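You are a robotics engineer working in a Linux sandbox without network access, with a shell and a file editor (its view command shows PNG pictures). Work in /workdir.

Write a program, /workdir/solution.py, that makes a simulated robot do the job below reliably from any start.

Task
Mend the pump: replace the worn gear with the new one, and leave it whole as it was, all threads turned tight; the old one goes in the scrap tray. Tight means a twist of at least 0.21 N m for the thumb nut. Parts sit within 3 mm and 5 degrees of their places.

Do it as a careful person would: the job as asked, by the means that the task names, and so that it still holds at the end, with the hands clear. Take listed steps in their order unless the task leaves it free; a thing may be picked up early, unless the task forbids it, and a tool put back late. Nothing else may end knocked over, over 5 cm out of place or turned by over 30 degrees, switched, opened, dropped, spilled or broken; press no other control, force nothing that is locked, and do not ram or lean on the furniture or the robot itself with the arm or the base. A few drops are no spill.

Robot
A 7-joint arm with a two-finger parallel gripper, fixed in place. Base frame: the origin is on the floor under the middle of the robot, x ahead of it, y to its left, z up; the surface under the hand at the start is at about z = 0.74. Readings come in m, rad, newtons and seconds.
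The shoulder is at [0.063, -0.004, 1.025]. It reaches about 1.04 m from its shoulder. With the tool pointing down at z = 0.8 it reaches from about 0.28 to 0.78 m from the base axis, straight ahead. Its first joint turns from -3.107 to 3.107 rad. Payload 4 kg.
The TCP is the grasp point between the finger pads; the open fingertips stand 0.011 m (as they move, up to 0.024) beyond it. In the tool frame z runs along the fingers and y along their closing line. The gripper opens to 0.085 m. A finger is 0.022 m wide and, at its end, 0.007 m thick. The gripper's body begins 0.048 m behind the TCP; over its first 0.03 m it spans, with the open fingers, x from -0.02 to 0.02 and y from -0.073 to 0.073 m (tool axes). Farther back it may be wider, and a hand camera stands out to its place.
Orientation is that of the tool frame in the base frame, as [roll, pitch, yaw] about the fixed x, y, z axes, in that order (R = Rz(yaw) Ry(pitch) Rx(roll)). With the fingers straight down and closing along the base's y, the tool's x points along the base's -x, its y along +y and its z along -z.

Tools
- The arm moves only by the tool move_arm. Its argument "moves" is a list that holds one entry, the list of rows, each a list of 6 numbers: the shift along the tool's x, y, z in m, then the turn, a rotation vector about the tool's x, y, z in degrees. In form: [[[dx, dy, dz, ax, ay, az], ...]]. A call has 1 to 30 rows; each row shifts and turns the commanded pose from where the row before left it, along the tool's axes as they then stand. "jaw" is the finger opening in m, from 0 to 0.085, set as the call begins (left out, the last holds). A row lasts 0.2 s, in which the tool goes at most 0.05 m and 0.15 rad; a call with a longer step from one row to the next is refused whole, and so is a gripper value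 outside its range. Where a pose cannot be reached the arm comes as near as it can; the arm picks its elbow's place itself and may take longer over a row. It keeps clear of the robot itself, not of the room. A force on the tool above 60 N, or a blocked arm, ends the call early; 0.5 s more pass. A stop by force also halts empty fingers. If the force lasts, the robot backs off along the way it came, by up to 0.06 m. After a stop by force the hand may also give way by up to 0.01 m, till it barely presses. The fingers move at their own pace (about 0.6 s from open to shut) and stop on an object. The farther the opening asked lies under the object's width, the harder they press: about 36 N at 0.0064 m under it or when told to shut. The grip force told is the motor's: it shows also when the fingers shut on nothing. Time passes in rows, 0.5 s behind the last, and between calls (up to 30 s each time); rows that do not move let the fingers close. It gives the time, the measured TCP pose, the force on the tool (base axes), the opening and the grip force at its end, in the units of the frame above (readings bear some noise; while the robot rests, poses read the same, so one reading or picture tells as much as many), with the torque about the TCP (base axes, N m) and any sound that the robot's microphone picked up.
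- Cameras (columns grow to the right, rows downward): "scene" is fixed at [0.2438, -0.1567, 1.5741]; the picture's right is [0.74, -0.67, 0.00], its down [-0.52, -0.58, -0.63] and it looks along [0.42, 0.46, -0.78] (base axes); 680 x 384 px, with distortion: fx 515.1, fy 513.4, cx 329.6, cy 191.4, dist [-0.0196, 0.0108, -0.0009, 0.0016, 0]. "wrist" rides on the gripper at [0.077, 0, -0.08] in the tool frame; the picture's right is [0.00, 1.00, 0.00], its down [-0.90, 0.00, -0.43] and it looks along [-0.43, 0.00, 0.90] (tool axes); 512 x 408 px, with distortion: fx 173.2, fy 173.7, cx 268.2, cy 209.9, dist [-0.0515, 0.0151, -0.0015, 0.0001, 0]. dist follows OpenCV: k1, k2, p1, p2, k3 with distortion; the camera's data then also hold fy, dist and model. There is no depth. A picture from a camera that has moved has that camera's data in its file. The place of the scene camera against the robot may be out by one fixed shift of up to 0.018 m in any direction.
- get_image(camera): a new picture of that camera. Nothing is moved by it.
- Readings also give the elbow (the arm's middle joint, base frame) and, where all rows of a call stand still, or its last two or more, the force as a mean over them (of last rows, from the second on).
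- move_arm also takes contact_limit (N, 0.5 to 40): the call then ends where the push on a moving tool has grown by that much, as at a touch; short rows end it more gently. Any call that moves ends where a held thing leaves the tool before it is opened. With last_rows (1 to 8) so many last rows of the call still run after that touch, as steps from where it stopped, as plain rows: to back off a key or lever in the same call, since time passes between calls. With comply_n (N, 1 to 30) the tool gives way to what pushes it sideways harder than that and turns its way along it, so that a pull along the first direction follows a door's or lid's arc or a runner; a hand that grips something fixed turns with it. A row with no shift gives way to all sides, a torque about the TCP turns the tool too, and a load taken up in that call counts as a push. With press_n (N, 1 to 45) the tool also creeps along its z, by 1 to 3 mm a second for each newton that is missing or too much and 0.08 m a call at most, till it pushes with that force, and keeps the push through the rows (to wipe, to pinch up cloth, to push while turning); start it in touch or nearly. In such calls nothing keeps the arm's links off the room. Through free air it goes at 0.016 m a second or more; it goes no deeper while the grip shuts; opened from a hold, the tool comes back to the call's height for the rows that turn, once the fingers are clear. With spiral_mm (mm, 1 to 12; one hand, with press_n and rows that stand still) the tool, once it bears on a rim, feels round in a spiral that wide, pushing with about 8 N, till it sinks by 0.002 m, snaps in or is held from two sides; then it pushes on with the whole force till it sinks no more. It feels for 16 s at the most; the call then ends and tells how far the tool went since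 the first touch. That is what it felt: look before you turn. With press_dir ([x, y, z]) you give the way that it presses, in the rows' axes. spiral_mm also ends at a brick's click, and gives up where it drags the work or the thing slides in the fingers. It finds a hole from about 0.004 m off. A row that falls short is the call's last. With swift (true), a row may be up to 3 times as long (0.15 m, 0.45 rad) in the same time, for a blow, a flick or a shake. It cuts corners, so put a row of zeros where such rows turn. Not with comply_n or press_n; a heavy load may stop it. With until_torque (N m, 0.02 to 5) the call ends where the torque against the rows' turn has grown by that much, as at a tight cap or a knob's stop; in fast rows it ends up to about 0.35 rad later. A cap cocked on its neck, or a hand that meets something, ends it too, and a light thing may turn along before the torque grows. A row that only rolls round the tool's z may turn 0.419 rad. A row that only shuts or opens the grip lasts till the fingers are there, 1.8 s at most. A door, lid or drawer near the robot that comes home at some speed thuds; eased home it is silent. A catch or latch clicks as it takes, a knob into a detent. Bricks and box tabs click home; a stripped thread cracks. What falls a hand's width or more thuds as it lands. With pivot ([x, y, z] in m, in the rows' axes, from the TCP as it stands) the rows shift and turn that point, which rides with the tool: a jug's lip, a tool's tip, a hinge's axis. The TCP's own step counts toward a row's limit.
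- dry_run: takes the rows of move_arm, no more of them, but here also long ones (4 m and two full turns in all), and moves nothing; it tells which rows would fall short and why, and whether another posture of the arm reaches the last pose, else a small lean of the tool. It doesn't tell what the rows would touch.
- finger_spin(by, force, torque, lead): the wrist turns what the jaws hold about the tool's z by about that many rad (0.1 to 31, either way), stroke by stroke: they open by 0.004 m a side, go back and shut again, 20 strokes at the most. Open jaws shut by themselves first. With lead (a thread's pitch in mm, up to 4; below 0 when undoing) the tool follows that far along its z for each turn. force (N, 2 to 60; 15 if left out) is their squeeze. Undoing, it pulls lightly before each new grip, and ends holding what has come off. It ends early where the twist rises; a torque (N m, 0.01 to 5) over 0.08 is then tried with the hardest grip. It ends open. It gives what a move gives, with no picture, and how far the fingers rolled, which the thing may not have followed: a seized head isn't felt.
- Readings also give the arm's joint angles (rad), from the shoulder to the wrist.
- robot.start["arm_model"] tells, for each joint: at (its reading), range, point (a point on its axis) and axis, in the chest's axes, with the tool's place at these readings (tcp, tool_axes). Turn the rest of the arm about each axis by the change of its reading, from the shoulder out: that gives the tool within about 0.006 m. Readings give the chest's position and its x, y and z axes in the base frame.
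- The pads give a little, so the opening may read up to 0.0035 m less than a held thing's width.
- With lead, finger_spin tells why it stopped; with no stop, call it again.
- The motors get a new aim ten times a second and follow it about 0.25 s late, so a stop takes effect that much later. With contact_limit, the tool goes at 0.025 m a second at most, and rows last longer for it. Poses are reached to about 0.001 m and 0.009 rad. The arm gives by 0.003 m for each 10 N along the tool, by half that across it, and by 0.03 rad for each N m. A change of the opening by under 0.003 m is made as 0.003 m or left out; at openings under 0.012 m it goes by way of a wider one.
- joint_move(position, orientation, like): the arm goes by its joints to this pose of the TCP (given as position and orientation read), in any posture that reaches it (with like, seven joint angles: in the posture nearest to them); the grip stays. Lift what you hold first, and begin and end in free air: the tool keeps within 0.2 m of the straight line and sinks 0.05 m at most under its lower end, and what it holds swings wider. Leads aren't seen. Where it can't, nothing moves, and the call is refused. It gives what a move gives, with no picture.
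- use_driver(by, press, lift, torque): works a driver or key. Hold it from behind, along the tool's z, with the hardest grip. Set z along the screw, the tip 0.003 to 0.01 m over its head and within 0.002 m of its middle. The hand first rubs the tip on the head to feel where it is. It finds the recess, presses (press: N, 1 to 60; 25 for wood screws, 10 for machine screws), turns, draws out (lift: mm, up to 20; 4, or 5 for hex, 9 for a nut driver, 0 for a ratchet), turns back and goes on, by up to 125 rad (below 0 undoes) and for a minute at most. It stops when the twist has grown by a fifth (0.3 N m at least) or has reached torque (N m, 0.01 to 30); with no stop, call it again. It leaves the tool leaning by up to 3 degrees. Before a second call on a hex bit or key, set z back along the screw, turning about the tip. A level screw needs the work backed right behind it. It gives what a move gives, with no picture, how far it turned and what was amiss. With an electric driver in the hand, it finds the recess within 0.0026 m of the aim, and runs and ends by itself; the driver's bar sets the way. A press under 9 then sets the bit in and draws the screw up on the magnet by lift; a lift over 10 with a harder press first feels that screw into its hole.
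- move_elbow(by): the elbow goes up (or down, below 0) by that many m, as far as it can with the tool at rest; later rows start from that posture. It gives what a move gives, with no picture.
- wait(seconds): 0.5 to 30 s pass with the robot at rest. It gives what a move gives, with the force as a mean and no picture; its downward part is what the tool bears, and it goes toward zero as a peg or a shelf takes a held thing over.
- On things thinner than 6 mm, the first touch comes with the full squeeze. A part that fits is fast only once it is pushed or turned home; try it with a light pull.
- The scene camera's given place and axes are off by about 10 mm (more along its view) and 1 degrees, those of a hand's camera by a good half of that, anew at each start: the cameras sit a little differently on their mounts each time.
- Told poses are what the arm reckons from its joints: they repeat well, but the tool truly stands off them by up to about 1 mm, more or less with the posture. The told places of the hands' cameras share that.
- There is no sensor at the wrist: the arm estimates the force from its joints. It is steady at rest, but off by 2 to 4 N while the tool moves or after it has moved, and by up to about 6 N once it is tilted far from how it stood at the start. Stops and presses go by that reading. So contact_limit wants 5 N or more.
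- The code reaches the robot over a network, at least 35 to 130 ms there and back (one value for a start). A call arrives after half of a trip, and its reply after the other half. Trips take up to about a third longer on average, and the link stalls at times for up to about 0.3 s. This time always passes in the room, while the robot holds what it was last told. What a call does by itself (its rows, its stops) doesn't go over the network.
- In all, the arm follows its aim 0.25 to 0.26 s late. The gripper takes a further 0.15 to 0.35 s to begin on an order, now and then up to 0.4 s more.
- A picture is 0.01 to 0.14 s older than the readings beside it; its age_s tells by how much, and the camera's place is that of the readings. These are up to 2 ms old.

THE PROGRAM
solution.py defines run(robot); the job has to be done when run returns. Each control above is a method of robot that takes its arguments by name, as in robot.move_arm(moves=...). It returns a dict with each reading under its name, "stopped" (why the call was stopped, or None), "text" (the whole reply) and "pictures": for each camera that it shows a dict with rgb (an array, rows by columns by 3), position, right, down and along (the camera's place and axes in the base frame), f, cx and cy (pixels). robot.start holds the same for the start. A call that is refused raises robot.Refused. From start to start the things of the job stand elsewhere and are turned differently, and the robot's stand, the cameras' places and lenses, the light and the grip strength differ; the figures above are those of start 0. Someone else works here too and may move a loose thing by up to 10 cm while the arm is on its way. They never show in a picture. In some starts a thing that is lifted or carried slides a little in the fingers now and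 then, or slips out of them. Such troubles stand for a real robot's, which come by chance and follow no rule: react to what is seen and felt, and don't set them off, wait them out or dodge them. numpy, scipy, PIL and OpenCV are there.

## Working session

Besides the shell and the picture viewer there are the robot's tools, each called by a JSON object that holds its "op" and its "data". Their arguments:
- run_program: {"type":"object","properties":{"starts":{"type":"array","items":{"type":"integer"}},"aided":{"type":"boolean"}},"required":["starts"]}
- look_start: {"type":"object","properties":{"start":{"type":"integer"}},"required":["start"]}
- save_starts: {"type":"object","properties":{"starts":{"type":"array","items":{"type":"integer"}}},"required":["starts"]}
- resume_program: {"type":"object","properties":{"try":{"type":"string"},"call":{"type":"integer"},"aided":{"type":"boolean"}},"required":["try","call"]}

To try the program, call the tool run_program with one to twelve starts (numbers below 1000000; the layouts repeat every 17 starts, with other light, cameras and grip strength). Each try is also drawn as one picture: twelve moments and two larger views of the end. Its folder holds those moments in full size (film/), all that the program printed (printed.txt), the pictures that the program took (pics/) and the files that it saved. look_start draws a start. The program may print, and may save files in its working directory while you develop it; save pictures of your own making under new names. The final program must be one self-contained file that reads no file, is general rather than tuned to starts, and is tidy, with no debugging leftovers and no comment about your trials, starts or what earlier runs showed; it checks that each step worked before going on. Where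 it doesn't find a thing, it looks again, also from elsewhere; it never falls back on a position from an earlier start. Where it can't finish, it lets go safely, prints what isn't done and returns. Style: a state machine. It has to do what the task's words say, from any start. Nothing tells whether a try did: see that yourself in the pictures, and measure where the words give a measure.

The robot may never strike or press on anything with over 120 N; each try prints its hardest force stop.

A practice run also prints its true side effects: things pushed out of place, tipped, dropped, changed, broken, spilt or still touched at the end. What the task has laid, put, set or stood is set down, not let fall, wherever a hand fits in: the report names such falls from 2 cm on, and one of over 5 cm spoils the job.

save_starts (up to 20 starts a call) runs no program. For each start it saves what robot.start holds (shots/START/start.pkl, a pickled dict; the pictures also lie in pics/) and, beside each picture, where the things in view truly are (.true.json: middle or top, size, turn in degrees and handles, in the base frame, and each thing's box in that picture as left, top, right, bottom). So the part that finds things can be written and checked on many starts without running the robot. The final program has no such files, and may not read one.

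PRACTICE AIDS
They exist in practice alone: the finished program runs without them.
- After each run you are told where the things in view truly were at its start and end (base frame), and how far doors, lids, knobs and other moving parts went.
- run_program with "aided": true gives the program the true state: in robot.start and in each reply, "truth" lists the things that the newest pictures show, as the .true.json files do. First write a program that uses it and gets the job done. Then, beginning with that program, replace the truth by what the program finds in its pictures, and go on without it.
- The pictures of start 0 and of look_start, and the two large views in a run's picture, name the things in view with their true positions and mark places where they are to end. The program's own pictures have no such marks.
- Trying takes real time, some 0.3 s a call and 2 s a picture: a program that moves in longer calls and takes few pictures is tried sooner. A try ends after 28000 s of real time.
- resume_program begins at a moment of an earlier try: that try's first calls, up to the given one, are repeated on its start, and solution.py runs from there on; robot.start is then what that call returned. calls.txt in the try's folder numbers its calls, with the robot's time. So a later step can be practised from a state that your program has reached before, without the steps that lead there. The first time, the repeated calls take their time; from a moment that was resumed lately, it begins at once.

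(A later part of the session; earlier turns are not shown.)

```bash
cd /workdir && sed -n 140,620p solution.py
```

```text
    def outline(self, pieces, place):
        """Points (in its own frame) along the outline of a body of convex pieces, with their outward normals."""
        points, ahead, hulls = [], [], []
        for piece in pieces:
            pixels = self.project(apply(place, piece))
            ring = cv2.convexHull(pixels.astype(np.float32), returnPoints=False).ravel()
            after = np.roll(ring, -1)
            sides = pixels[after] - pixels[ring]
            ends = np.r_[0, np.cumsum(np.linalg.norm(sides, axis=1) + 1e-9)]
            at = np.interp(np.arange(0.5, ends[-1], max(1.5, ends[-1] / 150)), ends, np.arange(len(ends)))
            side = at.astype(int)
            edge = piece[after[side]] - piece[ring[side]]
            points.append(piece[ring[side]] + (at - side)[:, None] * edge)
            ahead.append(points[-1] + 0.01 * edge)
            hulls.append((pixels[ring], sides[:, ::-1] * [1, -1]))
        owner = np.repeat(np.arange(len(pieces)), [len(p) for p in points])
        points = np.concatenate(points)
        pixels = self.project(apply(place, points))
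        normals = (self.project(apply(place, np.concatenate(ahead))) - pixels)[:, ::-1] * [1, -1]
        normals /= np.linalg.norm(normals, axis=1, keepdims=True) + 1e-12
        free = np.ones(len(points), bool)
        for index, (corners, outward) in enumerate(hulls):
            beyond = (pixels + 0.7 * normals) @ outward.T - (corners * outward).sum(1)
            free &= (beyond.max(1) > 0) | (owner == index)
        return points[free], normals[free]

    def edges(self, pieces, colour, place, reach):
        """For each outline point in view: the nearest strong edge of the colour within reach (pixels) of it."""
        points, normals = self.outline(pieces, place)
        pixels = self.project(apply(place, points))
        steps = np.arange(-reach - 1.5, reach + 1.6, 0.5)
        values = sample(self.maps[colour], pixels[:, None] + steps[:, None] * normals[:, None])
        seen = ~np.isnan(values).any(1)
        drop = values[seen, :-6] - values[seen, 6:]
        slope = values[seen, 2:-4] - values[seen, 4:-2]
        best = (drop + slope - 0.2 * abs(steps[3:-3]) / reach).argmax(1)
        near = np.maximum(slope, 0) ** 2 * (abs(np.arange(slope.shape[1]) - best[:, None]) <= 2) + 1e-9
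        offset = near @ steps[3:-3] / near.sum(1)
        strength = np.maximum(drop[np.arange(len(best)), best], 0)
        return points[seen], normals[seen], pixels[seen] + offset[:, None] * normals[seen], strength

    def contrast(self, pieces, colour, place):
        """For each outline point: how much more of the colour lies inside than outside; NaN where out of view."""
        points, normals = self.outline(pieces, place)
        pixels = self.project(apply(place, points))
        inside, outside = sample(self.maps[colour], np.array([pixels - 1.3 * normals, pixels + 1.3 * normals]))
        return inside - outside


def fit(views, bodies, place_of, start, spread, reaches):
    """Adjust the figures of place_of till the bodies (pieces, colour) lie on their edges in the views."""
    count = len(start)
    start, spread = np.r_[start, np.zeros(len(bodies))], np.r_[spread, np.full(len(bodies), 0.1)]
    figures = start.copy()  # the last ones tell how far each colour bleeds over its edge, in pixels
    for reach in reaches:
        place = place_of(figures[:count])
        edges = [(view, count + k, *view.edges(*body, place, reach)) for view in views for k, body in enumerate(bodies)]

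        def misfit(values):
            place = place_of(values[:count])
            return np.concatenate([((view.project(apply(place, points)) - goals) * normals).sum(1) + values[bleed]
                                   for view, bleed, points, normals, goals, _ in edges])

        miss = misfit(figures)
        slopes = np.transpose([misfit(figures + step) - miss for step in np.diag(spread) * 0.01]) / 0.01
        strength = np.concatenate([edge[-1] for edge in edges]) ** 2
        step = np.zeros(len(figures))
        for _ in range(4):
            weighted = slopes.T * strength / (1 + ((miss + slopes @ step) / (0.25 * reach)) ** 2)
            pull = weighted @ miss + (figures - start) / spread
            step = -np.linalg.solve(weighted @ slopes + np.eye(len(step)), pull)
        figures += step * spread
    return figures[:count]


def likeness(views, bodies, place):
    """From 0 to 1: how clearly the outline of the bodies shows at that place."""
    contrast = np.concatenate([view.contrast(*body, place) for view in views for body in bodies])
    seen = contrast[~np.isnan(contrast)]
    return (seen + np.clip(seen / 0.35, -1, 1)).sum() / 2 / max(len(seen), 0.6 * len(contrast) / len(views), 1)


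# ---------------------------------------------------------------- the parts

STUD, BORE = 0.054, 0.0165  # from the pump's middle, along it
GEAR_SEAT, GEAR_FACE, COVER_SEAT, NUT_SEAT, STUD_TOP = 0.014, 0.042, 0.046, 0.068, 0.082  # over the table
TRAY_FLOOR = 0.004
TOOTH = 2 * np.pi / 10
LEAD = 0.00125 / (2 * np.pi)  # of the studs' thread, in m per rad
THREAD = 0.007  # how far over its seat a nut meets the thread
PAD = 0.022  # width of a finger
BITE = 0.007  # how far from their tips the fingers cross a part's axis, where there is room
CELL = 0.002
CLEAR = 0.7  # likeness that leaves no doubt

# A way to hold a part: its width there and the opening on the way in. The fingertips stay over low when they come from
# the part's top, and under high when they come from its foot; with neither, the fingers close on its two ends.
Grip = namedtuple("Grip", "width opening low high cost", defaults=[None, None, 0])

# Where the pads take a part: bite, shift toward its end, shift to its side, and cost. All but the first save room.
PURCHASES = [(BITE, 0, 0, 0), (0.003, 0, 0, 2), (BITE, 0.007, 0, 2), (0.003, 0.007, 0, 4),
             (BITE, 0, 0.006, 7), (BITE, 0, -0.006, 7)]


class Kind:
    """A kind of part, with the middle of its foot as origin.

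    Its bodies, as (convex pieces, colour), are what pictures show of it, and its bulk is the room that it takes.
    Rests are the (yaw, tilt, spin) in which it can lie."""

    def __init__(self, name, bodies, rests, grips=(), bulk=None):
        self.name, self.bodies, self.rests, self.grips = name, bodies, rests, grips
        self.pieces, self.colour = bodies[0]
        self.corners, self.solid = np.concatenate(bulk or self.pieces), filled(bulk or self.pieces)
        self.height = self.corners[:, 2].max()

    def resting(self, figures, floor):
        """Placement on a floor, from x and y of its middle, yaw, tilt and spin."""
        place = frame((0, 0, 0), *figures[2:5])
        place[:2, 3] = figures[:2] - place[:2, 2] * self.height / 2
        place[2, 3] = floor - self.lowest(place)
        return place

    def middle(self, place):
        return apply(place, self.height / 2 * UP)

    def lowest(self, place):
        return apply(place, self.corners)[:, 2].min()

    def grasps(self, place):
        """Cost, frame of the fingertips and grip for each grasp.

        The more it slants, the more grasps it takes to stand the part up; the camera limits the slant on its side."""
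        sides, slants = turns(2), [0, -25, 25, -45, 45, -135, 135, 180]
        if self is not COVER:
            place = frame(place[:3, 3], np.arctan2(place[1, 2], place[0, 2]), np.arccos(np.clip(place[2, 2], -1, 1)))
            sides, slants = turns(24), range(-170, 181, 10)
        for side, slant, grip, purchase in itertools.product(sides, np.radians(slants), self.grips, PURCHASES):
            bite, shift, aside, cost = purchase
            corner = PAD / 2 * abs(np.sin(slant)) + bite * abs(np.cos(slant)) + shift
            offset = aside * np.cos(slant) * direction(side)
            cost += grip.cost + 3 * sum([slant != 0, abs(slant - 0.09) > 0.88, abs(slant - 0.09) > 2.45])
            if grip.low and abs(slant) < 1.6:
                axis = frame((grip.low + corner) * UP + offset, side, np.pi + slant)
            elif grip.high:
                axis = frame((grip.high - corner) * UP + offset, side, np.pi + slant)
            elif not grip.low and slant == 0:
                axis = frame(self.height / 2 * UP, side + np.pi / 2, np.pi / 2, np.pi / 2)
            else:
                continue
            yield cost, place @ axis @ frame(bite * UP), grip

    def stencil(self, rest):
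        """Filter that answers 1 to the part's footprint in a clear surrounding."""
        half = int(np.abs(self.corners).max() / CELL) + 16
        inside = np.zeros((2 * half + 1,) * 2, np.uint8)
        for piece in self.pieces:
            cells = apply(self.resting(np.r_[0, 0, rest], 0), piece)[:, 1::-1] / CELL + half
            cv2.fillConvexPoly(inside, cv2.convexHull(cells.round().astype(np.int32)), 1)
        around = ndimage.binary_dilation(inside, iterations=5) & (inside == 0)
        return inside / inside.sum() - around / around.sum()


def wheel(flank):
    """A gear's body, from the radii and half widths of a tooth."""
    tooth = prism([(radius, side * width) for radius, width in flank for side in (-1, 1)], 0.008, 0.028)
    return [prism(circle(0.013), 0.008, 0.028), *(apply(frame(yaw=a), tooth) for a in turns(10))]


NEW_WHEEL = wheel([(0.012, 0.0034), (0.016, 0.0027), (0.019, 0.0008)])
WORN_WHEEL = wheel([(0.012, 0.003), (0.0175, 0.0005)])
SHAFT = [prism(circle(0.005, 10), 0, 0.008), prism(circle(0.006, 12), 0.028, 0.05)]
GEAR_RESTS = [(0, 0, a) for a in turns(3, TOOTH)] + [(a, t, TOOTH / 2) for t in (0.53, 1.57, 2.08) for a in turns(12)]
GEAR_GRIPS = [Grip(0.012, 0.03, 0.0345), Grip(0.012, 0.02, 0.0345, cost=1),  # by the shaft
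              Grip(0.036, 0.056, 0.007, 0.032, 7), Grip(0.036, 0.046, 0.007, 0.032, 8),  # by the teeth
              Grip(0.05, 0.062, cost=18)]
NEW_GEAR = Kind("new gear", [(NEW_WHEEL + SHAFT, "pale")], GEAR_RESTS, GEAR_GRIPS)
WORN_GEAR = Kind("worn gear", [(WORN_WHEEL, "brown"), ([prism(circle(0.006, 12), 0.036, 0.05)], "grey")],
                 GEAR_RESTS, GEAR_GRIPS, WORN_WHEEL + SHAFT)

NUT_GRIP = Grip(0.0275, 0.044, 0.0035, 0.0165)
NUT = Kind("thumb nut", [([prism(circle(0.009, 12), 0, 0.006), prism(circle(0.0135), 0.006, 0.019)], "nut")],
           [(0, 0, 0), (0, np.pi, 0)] + [(a, tilt, 0) for tilt in (0.91, np.pi / 2) for a in turns(10)],
           [NUT_GRIP, NUT_GRIP._replace(opening=0.035, cost=1), Grip(0.019, 0.029, cost=11)])

CASE = rectangle(0.136, 0.056, 0.014)
COVER = Kind("cover", [([prism(CASE, 0, 0.022)], "blue")],
             [(a, tilt, np.pi / 2) for a in turns(18, np.pi) for tilt in (0, np.pi / 2)],
             [Grip(0.056, 0.078, 0.006, 0.017), Grip(0.056, 0.066, 0.006, 0.017, 1), Grip(0.022, 0.044, cost=11)])

TRAY_RIM = rectangle(0.129, 0.089, 0.012)
TRAY_WALLS = [prism([a, b, 0.99 * a], 0, 0.025) for a, b in zip(TRAY_RIM, np.roll(TRAY_RIM, 1, 0))]
TRAY = Kind("scrap tray", [([prism(TRAY_RIM, 0, 0.025)], "yellow")], [(0, 0, a) for a in turns(12, np.pi)],
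            bulk=[prism(TRAY_RIM, 0, TRAY_FLOOR), *TRAY_WALLS])

PLATE = [prism(rectangle(0.2, 0.09), 0, 0.01)]
PUMP = filled([*PLATE, prism(CASE, 0, COVER_SEAT), prism(rectangle(0.012, 0.104), 0.022, 0.036),  # with its ports
               *(prism(rectangle(0.012, 0.02), 0.042, 0.06) + [s * 0.08, 0, 0] for s in (-1, 1)),  # the gasket's tabs
               *(prism(circle(0.004), 0, STUD_TOP) + [s * STUD, 0, 0] for s in (-1, 1))])
PUMP = PUMP[(np.hypot(abs(PUMP[:, 0]) - BORE, PUMP[:, 1]) > 0.02) | (PUMP[:, 2] < GEAR_SEAT - 0.003)]


class Part:
    """One part: where it was last known to be, its seat in the pump, and how it sits in the hand while it is held."""

    def __init__(self, kind, place=None, seat=None):
        self.kind, self.place, self.seat = kind, seat if place is None else place, seat
        self.hold = self.grip = None
        self.askew = False  # it has fallen, or was found off the table, so that its placement is only rough
        self.tried = []  # the placements at which grasps have failed since it was last held

    @property
    def middle(self):
        return self.kind.middle(self.place)

    @property
    def seated(self):
        return self.place is self.seat

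    def near_seat(self, distance):
        return self.seat is not None and np.linalg.norm((self.middle - self.seat[:3, 3])[:2]) < distance

    def failures(self, place):
        """How many grasps have failed on it at about that placement."""
        axis = [0 * UP, 0.03 * UP]
        return sum(np.abs(apply(place, axis) - apply(tried, axis)).max() < 0.005 for tried in self.tried)

    def __str__(self):
        return "the " + self.kind.name


def settle(views, kind, figures, floor):
    """Likeness and placement of a part that rests on a floor about as the figures say."""
    tipped = np.sin(figures[3]) > 0.1
    spread = [0.01, 0.01, 0.4 if tipped else 1e-5, 0.03 if tipped else 1e-5, 0.3]
    figures = fit(views, kind.bodies, lambda x: kind.resting(x, floor), figures, spread, (5, 3, 2, 2))
    place = kind.resting(figures, floor)
    return likeness(views, kind.bodies, place), place


def loosen(views, kind, place):
    """Likeness and placement of a part that lies about at a place, at whatever height and tilt."""
    def moved(x):
        return frame(x[:3]) @ place @ turned(x[3:], kind.height / 2 * UP)

    place = moved(fit(views, kind.bodies, moved, np.zeros(6), [0.01] * 3 + [0.2] * 3, (8, 6, 4, 3, 2, 2)))
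    return likeness(views, kind.bodies, place), place


def from_above(views, colour, grid):
    """What each view shows of a colour at the points of a grid; NaN where it doesn't see them."""
    return np.array([sample(view.maps[colour], view.project(grid)) for view in views])


def search(views, kind, centre, radius, floors, allowed=lambda point: True):
    """The likeliest placements of a part within a radius, as (likeness, placement), the best first.

    On one floor the part rests; given several, it may lie at any height and tilt."""
    span = np.arange(-radius - 0.06, radius + 0.06, CELL)
    heights = np.add(floors, kind.height / 2)
    grid = np.stack(np.meshgrid(centre[0] + span, centre[1] + span, heights, indexing="ij"), -1)
    layers = np.stack([from_above(views, kind.colour, grid[:, :, k]) for k in range(len(floors))], -1)
    shown = (np.nansum(layers, 0) / np.maximum(np.isfinite(layers).sum(0), 1)) ** min(len(floors), 2)
    answers = np.array([cv2.filter2D(shown, -1, kind.stencil(rest)).reshape(shown.shape) for rest in kind.rests])
    best = answers.max(0) * (np.linalg.norm(grid[..., :2] - centre[:2], axis=-1) < radius)
    peaks = map(tuple, np.argwhere((best == ndimage.maximum_filter(best, (11, 11, 5))) & (best > 0.18)))
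    found = []
    for i, j, k in sorted((peak for peak in peaks if allowed(grid[peak])), key=lambda peak: -best[peak])[:6]:
        seeing = [view for view, layer in zip(views, layers) if np.isfinite(layer[i - 8:i + 9, j - 8:j + 9, k]).all()]
        seeing = sorted(seeing, key=lambda view: np.linalg.norm(view.origin - grid[i, j, k]))[:4] or views
        near = answers[:, i - 5:i + 6, j - 5:j + 6, k]
        trials = []
        for rest in np.argsort(-near.max((1, 2)))[:24]:
            if near[rest].max() > 0.7 * best[i, j, k]:
                di, dj = np.unravel_index(near[rest].argmax(), near[rest].shape)
                figures = np.r_[grid[i + di - 5, j + dj - 5, k, :2], kind.rests[rest]]
                if len(floors) == 1:
                    trials.append(settle(seeing, kind, figures, floors[0]))
                else:
                    floor = heights[k] - kind.middle(kind.resting(figures, 0))[2]
                    trials.append(loosen(seeing, kind, kind.resting(figures, floor)))
        found += sorted(trials, key=lambda trial: -trial[0])[:3]
        if max(trial[0] for trial in trials) > CLEAR:
            break
    return sorted(found, key=lambda trial: -trial[0])


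def hole_shows(views, place):
    """From 0 to 1: how clearly a nut's hole shows in its upper face; its outline tells little of its tilt."""
    face = NUT.height * (place[2, 2] > -0.5) * UP
    spots = [[face + radius * direction(a) for a in turns(8)] for radius in (0.0015, 0.007)]
    inside, around = from_above(views, "light", apply(place, spots)).mean(2).T
    return np.nan_to_num(ramp(inside / around, 0.95, 0.55)).mean()


def oriented(views, place, before):
    """Of the cover's placements with one outline, the true one: only its underside has bores for the shafts."""
    turns_over = [turned(vector, COVER.height / 2 * UP) for vector in np.pi * np.eye(4, 3)]
    places = [place @ turn for turn in turns_over]
    places.sort(key=lambda p: -(p[:3, :3] * before[:3, :3] * [3, 0, 1]).sum())
    if abs(place[2, 2]) < 0.5:
        return places[0]
    upright, overturned = sorted(places[:2], key=lambda p: -p[2, 2])
    spots = [[[side * BORE, across, COVER.height] for side in (-1, 1)] for across in (0, -0.014, 0.014)]
    light = np.nanmedian(from_above(views, "light", apply(upright, spots)), (0, 2))
    return overturned if light[0] < 0.75 * light[1:].min() else upright


# ---------------------------------------------------------------- the arm
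# A pose is [x, y, z, heading, lean about x, lean about y]. The heading is that of the tool's x, the camera's side.


class Setback(Exception):
    """A step did not work out."""


def tool_of(pose):
    tool = frame(pose[:3], pose[3] + np.pi, np.pi)
    tool[:3, :3] = Rotation.from_rotvec([pose[4], pose[5], 0]).as_matrix() @ tool[:3, :3]
    return tool


def pose_of(tool):
    side = np.cross(tool[:3, 2], UP)
    size = np.linalg.norm(side)
    lean = side / max(size, 1e-9) * np.arctan2(size, -tool[2, 2])
    x = Rotation.from_rotvec(-lean).apply(tool[:3, 0])
    return np.r_[tool[:3, 3], np.arctan2(x[1], x[0]), lean[:2]]


def shifted(pose, shift=0.0, roll=0.0):
    return pose + np.r_[shift * np.ones(3), roll, 0, 0]


def backed(pose, distance):
    return shifted(pose, -distance * tool_of(pose)[:3, 2])


def fingertip(opening):
    """How far the fingertips stand beyond the TCP."""
    return np.sqrt(0.0567 ** 2 - (opening / 2 - 0.0055) ** 2) - 0.032


def hand_spheres(opening):
    """The hand as rows of x, y, z and radius in the tool's frame."""
    tip, pad = fingertip(opening), opening / 2
    finger = [[x, pad + 0.0035, tip - back, 0.0038] for x in (-0.008, 0, 0.008) for back in (0.003, 0.01, 0.018)]
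    finger += [[0, pad + 0.008, tip - 0.034, 0.013], [0, pad + 0.014, tip - 0.055, 0.018],
               [0, 0.043 + 0.24 * pad, -0.062, 0.021], [0.065, 0.03, -0.157, 0.026]]
    body = [[0, 0, -0.085, 0.04], [0.084, 0, -0.094, 0.026], [-0.048, 0, -0.112, 0.027]]
    body += [[0, 0, -z, 0.052] for z in (0.125, 0.17, 0.215, 0.26, 0.31)]
    return np.array([*finger, *np.multiply(finger, [1, -1, 1, 1]), *body])


class Arm:
    """Moves to poses in the base frame and keeps track of the commanded one."""

    def __init__(self, robot):
        self.robot, self.reading = robot, robot.start
        model = robot.start["arm_model"]
        joints = np.array(model["point"])
        self.shoulder = np.array(robot.start["chest position"]) + [*joints[0, :2], joints[1, 2]]
        self.upper, self.fore, self.hand = np.linalg.norm(np.diff([*joints[1:6:2], model["tcp"]], axis=0), axis=1)
        self.span = self.upper + self.fore - 0.013
        self.aim = self.measured()
        self.load = None  # the part in the fingers

    def posture(self, pose):
        """With the elbow up: the wrist's distance from the shoulder, its bend (below 0 upward) and its roll."""
        x, _, z = tool_of(pose)[:3, :3].T
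        out = pose[:3] - self.hand * z - self.shoulder
        reach, level = np.linalg.norm(out), np.cross(UP, out) / np.linalg.norm(out[:2])
        angle = np.arccos(np.clip((self.fore ** 2 + reach ** 2 - self.upper ** 2) / (2 * self.fore * reach), -1, 1))
        forearm = Rotation.from_rotvec(angle * level).apply(out / reach)
        bend = np.copysign(np.arccos(forearm @ z), np.cross(forearm, z) @ level)
        return reach, bend, np.arctan2(np.cross(x, forearm) @ z, forearm @ x)

    def unwound(self, pose):
        """The same pose with the heading at which the wrist's roll is within its range."""
        pose = np.array(pose, float)
        roll = self.posture(pose)[2]
        pose[3] = wrap(pose[3] - roll) + roll
        return pose

    def rolled(self, position, roll):
        """Pose that points straight down with the wrist at that roll."""
        out = position - self.shoulder
        return np.r_[position, np.arctan2(out[1], out[0]) + roll, 0, 0]

    def reaches(self, pose):
        reach, bend, roll = self.posture(pose)
        return 0.3 < reach <= self.span and 0.45 < bend < 1.92 and abs(roll) < 2.9

    def within_reach(self, pose):
        """The pose, leaning back as far as it takes to reach it."""
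        pose = np.array(pose, float)
        back = np.cross(UP, self.shoulder - pose[:3])[:2]
        for _ in range(60):
            if self.posture(pose)[0] > self.span:
                pose[4:] += 0.01 * back / np.linalg.norm(back)
        return pose

    def measured(self):
        tool = frame(self.reading["position"])
        tool[:3, :3] = Rotation.from_euler("xyz", self.reading["orientation"]).as_matrix()
        pose = self.unwound(pose_of(tool))
        pose[3] += 2 * np.pi * round((self.reading["joint angles"][6] - self.posture(pose)[2]) / (2 * np.pi))
        return pose

    @property
    def height(self):
        return self.reading["position"][2]

    def call(self, control, **arguments):
        """Run one of the robot's own routines; it leaves the commanded pose at the measured one."""
        self.reading = control(**arguments)
        self.aim = self.measured()
        return self.reading["stopped"] or ""

    def move(self, *poses, step=0.045, bound=False, **options):
        """Go through the poses; bound says that the hand holds on to something fixed. Tells what stopped it."""
        path = [self.aim]
        for pose in poses:
            change = pose - path[-1]
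            turn = (abs(change[3]) + np.linalg.norm(change[4:])) / 0.14
            if not change[[0, 1, 4, 5]].any() and abs(change[2]) < 0.003:
                turn = abs(change[3]) / 0.41
            count = int(np.ceil(max(np.linalg.norm(change[:3]) / step, turn, 1)))
            path += list(np.linspace(path[-1], pose, count + 1)[1:])
        rows = [np.linalg.inv(tool_of(a)) @ tool_of(b) for a, b in zip(path, path[1:])]
        rows = [np.r_[row[:3, 3], Rotation.from_matrix(row[:3, :3]).as_rotvec(degrees=True)].round(7).tolist()
                for row in rows]
        for first in range(0, len(rows), 30):
            self.reading = self.robot.move_arm(moves=[rows[first:first + 30]], **options)
            self.aim = path[min(first + 30, len(rows))]
            miss = self.measured() - self.aim
            astray = np.linalg.norm(miss[:3]) > 0.008 or np.linalg.norm(miss[3:]) > 0.06
            if astray or self.reading["stopped"] or "press_n" in options:
                self.aim = self.aim + miss
                break
            if not bound:
                self.aim = self.aim + 0.6 * miss
        self.check_grip()
        return self.reading["stopped"] or ("fell short" if astray else "")

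    def check_grip(self):
        part, width = self.load, self.reading["grip_width"]
        if part and width < 0.006:
            self.lose("slipped out of the fingers")
        if part and width < part.grip.width - 0.006:
            part.grip = part.grip._replace(width=width)
            raise Setback(f"{part} has shifted in the fingers")

    def lose(self, how):
        """Give up the held part; it has to be looked for about where the hand is."""
        part, self.load = self.load, None
        part.place, part.askew = tool_of(self.aim) @ part.hold, True
        raise Setback(f"{part} {how}")

    def jaw(self, opening):
        self.move(self.aim, bound=True, jaw=opening)

    def close_on(self, grip):
        """Shut the fingers; tells whether they stop at the grip's width."""
        self.jaw(0)
        return -0.004 < self.reading["grip_width"] - grip.width < 0.003

    def steady(self, pose):
        """Take up what is left of the way to a nearby pose."""
        for _ in range(2):
            miss = self.measured() - pose
            if np.linalg.norm(miss[:3]) > 0.0007 or np.linalg.norm(miss[3:]) > 0.008:
                self.move(pose)

    def feel_to(self, pose, force=7):
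        """Go gently to the pose or to a touch on the way; tells how far from the pose it ends."""
        self.move(pose, step=0.005, bound=True, contact_limit=force)
        return np.linalg.norm(self.reading["position"] - pose[:3])

    def draw_up(self, rise):
        """Rise gently; a held part that doesn't come along is left where it is."""
```

View /workdir/runs/051_start52525/film.png

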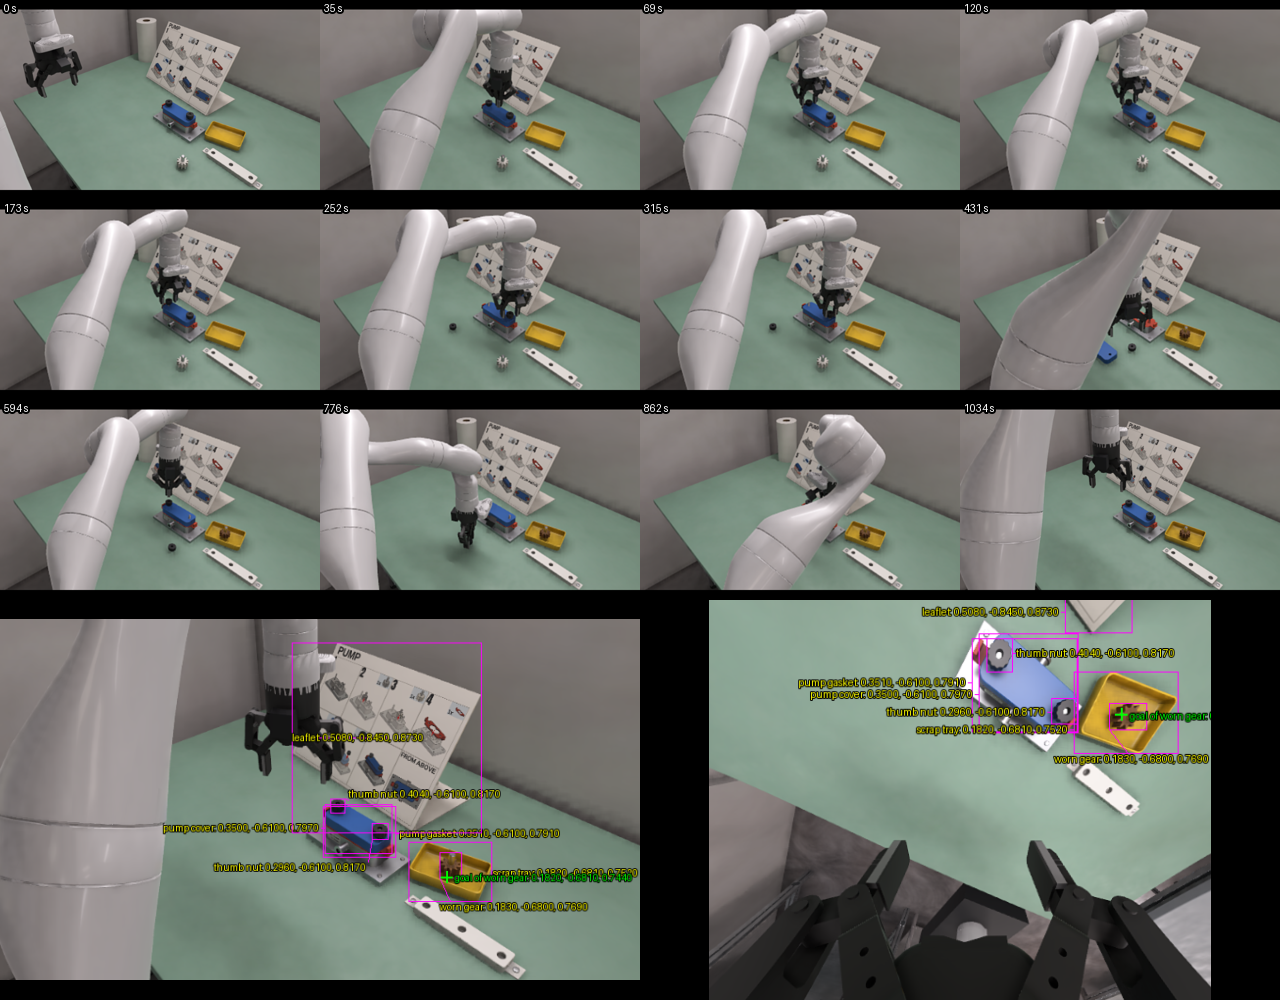

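View /workdir/runs/051_start371/film.png

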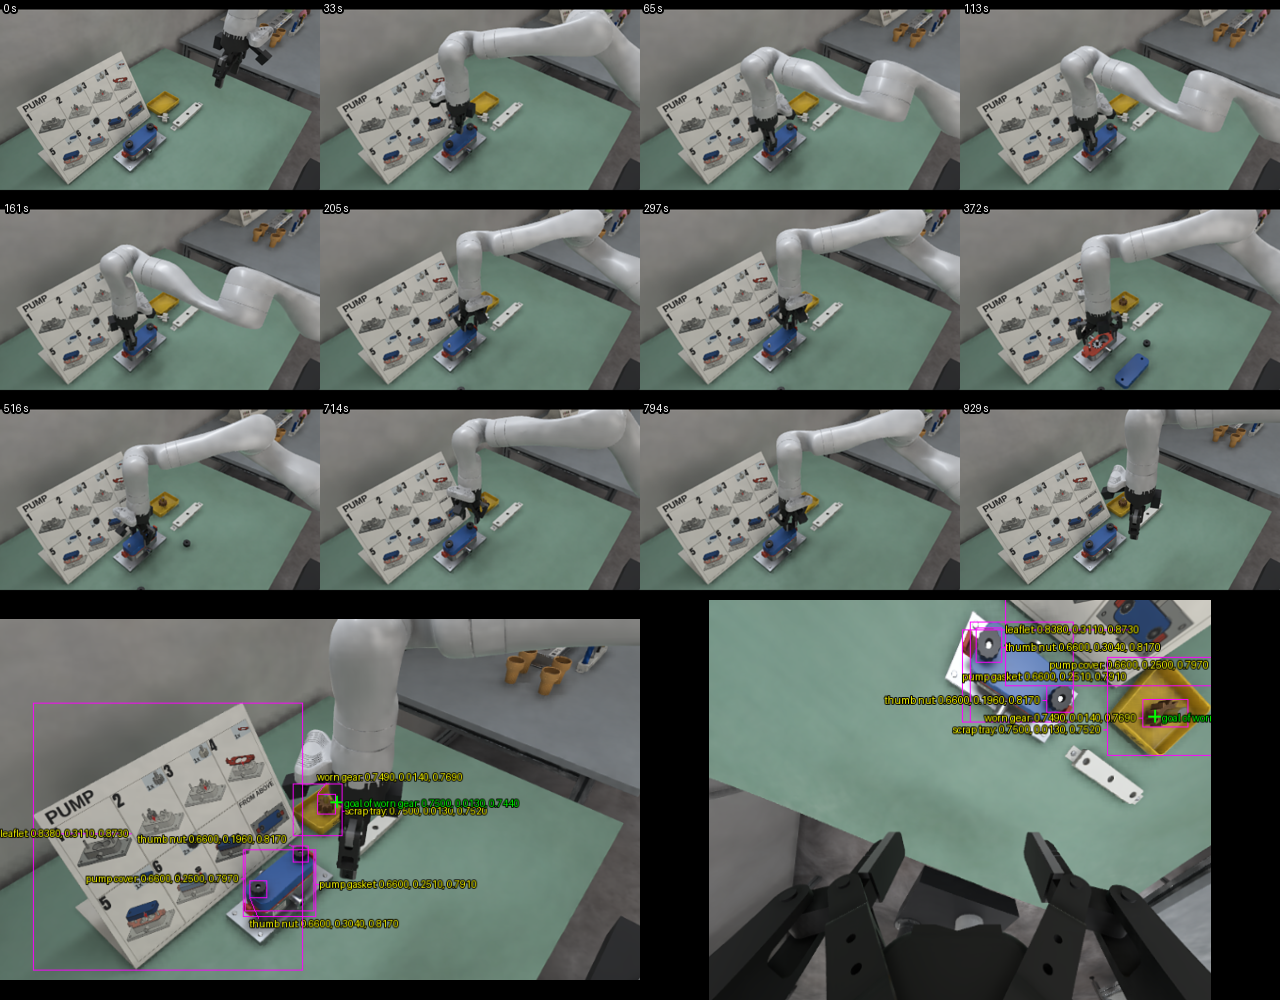

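```bash
cd /workdir && ls dev && for f in dev/m_*tight* dev/m_*torq* dev/m_*twist*; do [ -f $f ] && echo "== $f" && cat $f; done; cat dev/build.py; tail -n 8 runs/051_start52525/calls.txt; tail -n 3 runs/051_start371/calls.txt; sed -n 1130,1455p solution.py
```

```text
build.py
data.py
g_arm.py
g_bench.py
g_geometry.py
g_job.py
g_parts.py
g_skills.py
g_vision.py
gearcases.pkl
hand_overlay.py
harness.py
lib0.py
m_drop.py
m_gear.py
m_measure.py
m_newgear.py
m_probe.py
m_sag.py
m_scrap.py
m_slide.py
m_slip.py
m_stress.py
m_tilt.py
m_torque.py
m_tray.py
motion0.py
mount12.npy
mount13.npy
mount14.npy
mount15.npy
mount3.npy
mount4.npy
mount6.npy
mount9.npy
nutcases.pkl
nutcases2.pkl
p1.py
p2.py
rep.py
rings.py
sub.py
survey.py
t1.py
t10.py
t11.py
t12.py
t13.py
t14.py
t15.py
t16.py
t17.py
t18.py
t19.py
t2.py
t20.py
t21.py
t22.py
t23.py
t24.py
t25.py
t26.py
t3.py
t30.py
t31.py
t32.py
t33.py
t34.py
t35.py
t36.py
t37.py
t38.py
t39.py
t4.py
t40.py
t41.py
t5.py
t6.py
t7.py
t8.py
t9.py
v_hold.png
vis0.py
== dev/m_torque.py
def MODE(job):
    job.find_pump(); job.survey(); arm=job.arm
    def truth(tag):
        r=job.robot.get_image(camera='wrist')
        log('RES',tag,[(t['centre'][2],t['yaw']) for t in r['truth'] if t['name']=='thumb nut'])
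    for nut,seq in zip(job.nuts,((0.21,0.3,0.4,0.5,0.7,1.2),(0.33,0.33,0.4,0.4))):
        job.grip_nut(job.nut_pose(nut,0,0)); log('RES grip',arm.reading['gripper_force']); job.stroke(2.0); job.leave_nut()
        job.grip_nut(job.nut_pose(nut,0.001,0.5))
        for tq in seq:
            stop=arm.call(job.robot.finger_spin,by=12,lead=1.25,torque=tq,force=30)
            truth(f"{tq} {arm.reading['fingers rolled']} {stop} {[l for l in arm.reading['text'].split(chr(10)) if 'crack' in l or 'sound' in l]}")
        job.leave_nut()
import sys,re
out=[]
for f in ('geometry','vision','parts','arm','bench','skills','job'):
    s=open(f'/workdir/dev/g_{f}.py').read()
    s=re.sub(r'^from g_\w+ import \*\n','',s)
    out.append(s.strip('\n'))
s='\n\n\n'.join(out)+'\n'
if 'final' not in sys.argv:
    s+=open('/workdir/dev/harness.py').read()
    for f in sys.argv[1:]: s+='\n'+open(f).read()
open('/workdir/solution.py','w').write(s)
compile(s,'solution.py','exec'); print(len(s.split('\n')),'lines')
460 1023.5 s move_arm
461 1026.4 s move_arm
462 1026.5 s get_image
463 1028.7 s move_arm
464 1028.8 s get_image
465 1031.2 s move_arm
466 1031.3 s get_image
467 1034.2 s move_arm
401 926.1 s move_arm
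402 926.2 s get_image
403 929.3 s move_arm
        raise Setback("the pump isn't to be seen")

    def tour(self, stops):
        """Views from stops given as along, across and height from the pump, and roll."""
        arm, bench, views = self.arm, self.bench, []
        for *position, roll in stops:
            pose = np.r_[bench.on_pump(*position), yaw_of(bench.pump) + np.pi / 2 + roll, 0, 0]
            arm.move(arm.unwound(arm.within_reach(pose)), jaw=OPEN)
            views.append(self.look())
        return views

    def calibrate(self, views):
        """Fit the pump's place and the camera's mount together."""
        bench = self.bench
        bodies = [([COVER.corners + COVER_SEAT * UP], "blue"), (PLATE, "thing"),
                  ([piece + [side * STUD, 0, NUT_SEAT] for piece in NUT.pieces for side in (-1, 1)], "dark")]

        def place_of(x):
            self.mount[:] = x[3:]
            return frame([*x[:2], bench.table], x[2])

        start = np.r_[bench.pump[:2, 3], yaw_of(bench.pump), self.mount]
        spread = [0.02, 0.02, 0.1, *[0.01] * 6]
        place = place_of(fit(views, bodies, place_of, start, spread, (24, 18, 12, 8, 5, 3, 2, 2)))
        if likeness(views, bodies[:1], place) < 0.4:
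            self.mount[:] = 0
            raise Setback("the pictures of the pump don't agree")
        bench.pump = place

    def survey(self):
        """Look at the pump from all sides and feel its height, find the tray and the new gear, and map the table."""
        bench = self.bench
        around = [(0.03 * np.sin(roll), -0.03 * np.cos(roll), 0.145, roll) for roll in (2.3, 0.8, -0.8, -2.3)]
        over = [(u, v, 0.21, 0) for u, v in ((-0.2, -0.04), (-0.12, -0.2), (0.12, -0.2), (0.2, -0.04), (0, -0.04))]
        farther = [(u, v, 0.3, 0) for u, v in ((0.35, -0.15), (0, -0.25), (-0.35, -0.15), (0, -0.1))]
        views = self.tour(around[:2] + over + around[2:])
        self.calibrate(views)
        bench.table += self.touch(bench.on_pump(height=NUT_SEAT))
        self.calibrate(views)
        self.cover = Part(COVER, seat=bench.seat(0, COVER_SEAT))
        self.nuts = [Part(NUT, seat=bench.seat(side * STUD, NUT_SEAT)) for side in (-1, 1)]
        self.tray, self.new = Part(TRAY, bench.pump), Part(NEW_GEAR, bench.pump)
        bench.parts = [self.cover, *self.nuts]
        for part in (self.tray, self.new):
            if not self.identify(part, views, bench.on_pump(), 0.42, anywhere=False):
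                views += self.tour(farther)
                if not self.identify(part, views, bench.on_pump(), 0.6, anywhere=False):
                    raise Setback(f"{part} isn't to be seen")
            bench.parts.append(part)
        bench.chart(views)
        self.pending = list(self.nuts)
        return State.REMOVE_NUTS

    # -- working a nut on its stud

    def on_stud(self, nut):
        """Whether a nut is on its stud, where it may also have fallen."""
        if nut.askew and not nut.seated:
            self.locate(nut)
            if nut.near_seat(0.004):
                nut.place = nut.seat
        return nut.seated

    def nut_rise(self, nut):
        rise = self.rise_of(nut)
        if not -0.003 < rise < 0.01:
            nut.place, nut.askew = nut.seat.copy(), False
            raise Setback("the thumb nut isn't on its stud")
        return rise

    def nut_pose(self, nut, rise, roll):
        """Pose that grips a nut which is so far up its stud."""
        return self.arm.rolled(apply(nut.seat, (rise + NUT_GRIP.low + fingertip(NUT_GRIP.width)) * UP), roll)

    def grip_nut(self, pose):
        """Grip a nut on its stud: anew after rolling back, or else coming from above."""
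        arm = self.arm
        if np.linalg.norm(pose[:3] - arm.measured()[:3]) < 0.008:
            arm.jaw(NUT_GRIP.opening)
            arm.move(shifted(arm.aim, (pose[2] - arm.aim[2]) * UP))
            arm.move(shifted(arm.aim, roll=pose[3] - arm.aim[3]))
            arm.steady(pose)
        else:
            self.travel(shifted(pose, 0.03 * UP), NUT_GRIP.opening)
            arm.steady(shifted(pose, 0.03 * UP))
            if arm.feel_to(pose, 8) > 0.004:
                raise Setback("the fingers met something on the way to the thumb nut")
        if not arm.close_on(NUT_GRIP):
            raise Setback("the fingers missed the thumb nut")

    def leave_nut(self):
        self.arm.jaw(NUT_GRIP.opening)
        self.arm.move(shifted(self.arm.aim, 0.035 * UP))

    def stroke(self, angle, **options):
        """Turn the gripped nut along its thread; above 0 undoes. Tells what stopped it."""
        return self.arm.move(shifted(self.arm.aim, angle * LEAD * UP, angle), bound=True, **options)

    def comes_off(self):
        """Whether the gripped nut follows a light pull."""
        before = self.arm.height
        self.arm.move(shifted(self.arm.aim, 0.005 * UP), bound=True)
        return self.arm.height - before > 0.0012

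    def bears(self, twist):
        """Turn the gripped nut on; tells whether it took about that twist, even if the pads then slid."""
        stop = self.arm.call(self.robot.finger_spin, by=12, lead=2000 * np.pi * LEAD, torque=twist, force=30)
        slid_at = re.search(r"at about ([\d.]+) N m", stop)
        return float(slid_at[1]) > 0.85 * twist if slid_at else "torque asked for" in stop

    def unscrew(self, nut):
        rise = self.nut_rise(nut)
        for _ in range(14):
            self.grip_nut(self.nut_pose(nut, rise, -STROKE / 2))
            stop = self.stroke(STROKE)
            if stop:
                raise Setback(f"the thumb nut doesn't turn ({stop})")
            rise = min(rise + STROKE * LEAD, 0.008)
            if self.comes_off():
                return self.lift(nut, frame((NUT_GRIP.low + fingertip(NUT_GRIP.width)) * UP, 0, np.pi), NUT_GRIP)
        raise Setback("the thumb nut doesn't come off")

    def start_thread(self, nut):
        self.fetch(nut)
        place = nut.seat @ frame(yaw=self.nut_pose(nut, 0, STROKE / 2)[3] - self.home_pose(nut.seat)[3])
        self.present(place)
        if self.insert(shifted(self.home_pose(place), THREAD * UP), 6) > SAG:
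            raise Setback("the thumb nut doesn't find its stud")
        self.stroke(-STROKE, press_n=5)
        if self.comes_off():
            raise Setback("the thumb nut doesn't take the thread")
        self.release(nut.seat)

    def run_down(self, nut):
        """Screw a nut to within a short turn of the cover; one that doesn't get there is taken off again."""
        rise = self.nut_rise(nut)
        for _ in range(4):
            while rise > 5 * LEAD:
                self.grip_nut(self.nut_pose(nut, rise, STROKE / 2))
                angle = min(STROKE, rise / LEAD - 4)
                rise -= angle * LEAD
                if self.stroke(-angle, until_torque=JAMMED):
                    break
            self.leave_nut()
            rise = self.nut_rise(nut)
            if rise < 0.002:
                return
        self.unscrew(nut)
        raise Setback("the thumb nut doesn't run down its thread")

    # -- taking the pump apart

    def remove_nuts(self):
        nut = self.pending[0]
        if self.on_stud(nut):
            self.unscrew(nut)
        self.put_aside(nut, self.bench.on_pump((-0.13, 0.13)[self.nuts.index(nut)], -0.12))
        self.pending.remove(nut)
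        return State.REMOVE_NUTS if self.pending else State.REMOVE_COVER

    def remove_cover(self):
        self.put_aside(self.cover, self.bench.on_pump(0, -0.14))
        return State.FIND_WORN_GEAR

    def teeth(self, seat, views, colour):
        """What the views show of a colour at even steps round the ring of teeth of a gear in its seat."""
        face = (GEAR_FACE - GEAR_SEAT) * UP
        ring = [[face + radius * direction(a) for a in turns(120)] for radius in (0.0145, 0.0155, 0.0165)]
        return np.nanmean(from_above(views, colour, apply(seat, ring)), (0, 1))

    def find_worn_gear(self):
        bench = self.bench
        views = self.look_down(bench.on_pump(), [0 * UP], 0.13)
        seats = [bench.seat(side * BORE, GEAR_SEAT) for side in (-1, 1)]
        rust = [self.teeth(seat, views, "brown").mean() for seat in seats]
        if not abs(rust[1] - rust[0]) > 0.08:
            raise Setback("it isn't clear which gear is worn")
        self.kept, self.worn = Part(NEW_GEAR, seat=seats[np.argmin(rust)]), Part(WORN_GEAR, seat=seats[np.argmax(rust)])
        self.new.seat = self.worn.seat
        bench.parts += [self.kept, self.worn]
        return State.SCRAP_WORN_GEAR

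    def scrapped(self):
        """Whether the worn gear shows inside the tray's rim."""
        views = self.locate(self.tray)
        x, y = np.meshgrid(np.arange(-0.06, 0.06, CELL), np.arange(-0.04, 0.04, CELL))
        floor = apply(self.tray.place, np.dstack([x, y, np.full_like(x, TRAY_FLOOR)]))
        brown = (from_above(views, "brown", floor + 0.018 * UP) > 0.7).mean(0) > 0.5
        if brown.sum() * CELL ** 2 < 0.0003:
            return False
        self.worn.place = frame(floor[brown].mean(0))
        return True

    def lay_in_tray(self):
        bench, tray = self.bench, self.tray
        for _ in range(4):
            ways = [(cost + 3 * tilt + 5 * abs(along), pose, place)
                    for tilt in (0, 0.25, 0.53, 1.57, 2.08) for along in (0, -0.02, 0.02) for cost, pose, place
                    in bench.releases(self.worn, apply(tray.place, [along, 0, 0]), bench.table + TRAY_FLOOR, tilt)]
            if not ways:
                raise Setback("the hand doesn't fit in at the scrap tray")
            _, pose, place = min(ways, key=lambda way: way[0])
            self.travel(shifted(pose, 0.04 * UP))
            expected = cKDTree(apply(tray.place, TRAY.corners))
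            if not self.identify(tray, [self.look()], tray.middle, 0.13):
                self.locate(tray)
            if expected.query(apply(tray.place, TRAY.corners))[0].max() < 0.006:
                return self.lower(pose, place)
        raise Setback("the scrap tray isn't where it was seen")

    def scrap_worn_gear(self):
        """A gear that has only fallen into the tray is taken up again and set down, as long as there are tries left."""
        worn, tries_left = self.worn, self.setbacks[State.SCRAP_WORN_GEAR] < PATIENCE
        if worn.seated or not self.scrapped() or worn.askew and tries_left:
            self.pick(worn)
            self.lay_in_tray()
            if not self.scrapped():
                raise Setback("the worn gear doesn't stay in the tray")
        if worn.askew:
            print("The worn gear stays in the tray as it fell.")
        return State.CHECK if self.new.seated else State.FIT_NEW_GEAR

    # -- putting it together

    def fit_new_gear(self):
        arm, bench, gear = self.arm, self.bench, self.new
        views = self.look_down(self.kept.seat[:3, 3], [0 * UP], 0.13)
        mesh = TOOTH / 2 - np.angle(self.teeth(self.kept.seat, views, "light") @ np.exp(10j * turns(120))) / 10
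        self.fetch(gear)

        def awkwardness(place):
            return bench.trouble(shifted(self.home_pose(place), 0.003 * UP), gear.grip.opening, obstacles)

        obstacles = bench.obstacles()
        place = min((gear.seat @ frame(yaw=mesh + a) for a in turns(10)), key=awkwardness)
        self.present(place)
        self.check_hold()
        for turn in (0, TOOTH / 3, -TOOTH / 3):
            self.present(place @ frame(yaw=turn))
            if self.insert(self.home_pose(place), 8) < 0.006:
                return self.confirm(gear, 0.003, State.FIT_COVER)
            arm.draw_up(0.03)
        raise Setback("the new gear doesn't go in")

    def fit_cover(self):
        self.fetch(self.cover)
        for _ in range(3):
            self.present(self.cover.seat)
            if self.insert(self.home_pose(self.cover.seat), 10) < SAG:
                self.pending = list(self.nuts)
                return self.confirm(self.cover, 0.002, State.FIT_NUTS)
            self.arm.draw_up(0.03)
        raise Setback("the cover doesn't go on")

    def confirm(self, part, slack, state):
        """Let go of a fitted part and feel that it is down in its seat; then the given state follows."""
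        self.release(part.seat.copy())
        if abs(self.rise_of(part)) > slack:
            raise Setback(f"{part} isn't seated")
        part.place = part.seat
        return state

    def fit_nuts(self):
        nut = self.pending[0]
        if not self.on_stud(nut):
            self.start_thread(nut)
        self.run_down(nut)
        self.pending.remove(nut)
        if self.pending:
            return State.FIT_NUTS
        self.pending = self.nuts[::-1]
        return State.TIGHTEN_NUTS

    def tighten_nuts(self):
        """A nut is tight when it bears the twist twice in a row and is down on the cover."""
        nut = self.pending[0]
        self.grip_nut(self.nut_pose(nut, 0.001, 0.5))
        if not any(self.bears(twist) and self.bears(twist) for twist in TWISTS):
            raise Setback("the thumb nut doesn't get tight")
        self.leave_nut()
        if abs(self.rise_of(nut)) > 0.002:
            raise Setback("the thumb nut is tight but not down on the cover")
        self.pending.remove(nut)
        return State.TIGHTEN_NUTS if self.pending else State.CHECK

    def check(self):
        """The worn gear must still be in the tray; the hand ends high over the table."""
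        if not self.scrapped():
            return State.SCRAP_WORN_GEAR
        self.travel(self.arm.rolled(self.bench.on_pump(0, -0.15, 0.25), 0))
        return State.DONE

    # -- running it

    def get_clear(self):
        """After a setback: draw back upward, and set down whatever the hand holds."""
        arm = self.arm
        for _ in range(4):
            try:
                if not arm.load:
                    arm.jaw(min(arm.reading["grip_width"] + 0.012, OPEN))
                arm.draw_up(max(self.bench.table + 0.14 - arm.aim[2], 0))
                return self.park(self.bench.on_pump(0, -0.15)) if arm.load else None
            except self.mishaps as setback:
                print(f"While getting clear: {setback}")
        if arm.load:
            arm.feel_to(np.r_[arm.aim[:2], self.bench.table, arm.aim[3:]])
            self.release(tool_of(arm.aim) @ arm.load.hold)

    def run(self):
        state = State.FIND_PUMP
        while state is not State.DONE:
            try:
                state = getattr(self, state.name.lower())()
            except self.mishaps as setback:
                print(f"{state.name}: {setback}")
                self.get_clear()
                self.setbacks[state] += 1
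                if self.setbacks[state] > PATIENCE:
                    print("Not done:", ", ".join(s.name for s in State if state.value <= s.value < State.DONE.value))
                    return
        print("The pump is mended and the worn gear lies in the scrap tray.")


def run(robot):
    Repair(robot).run()
```

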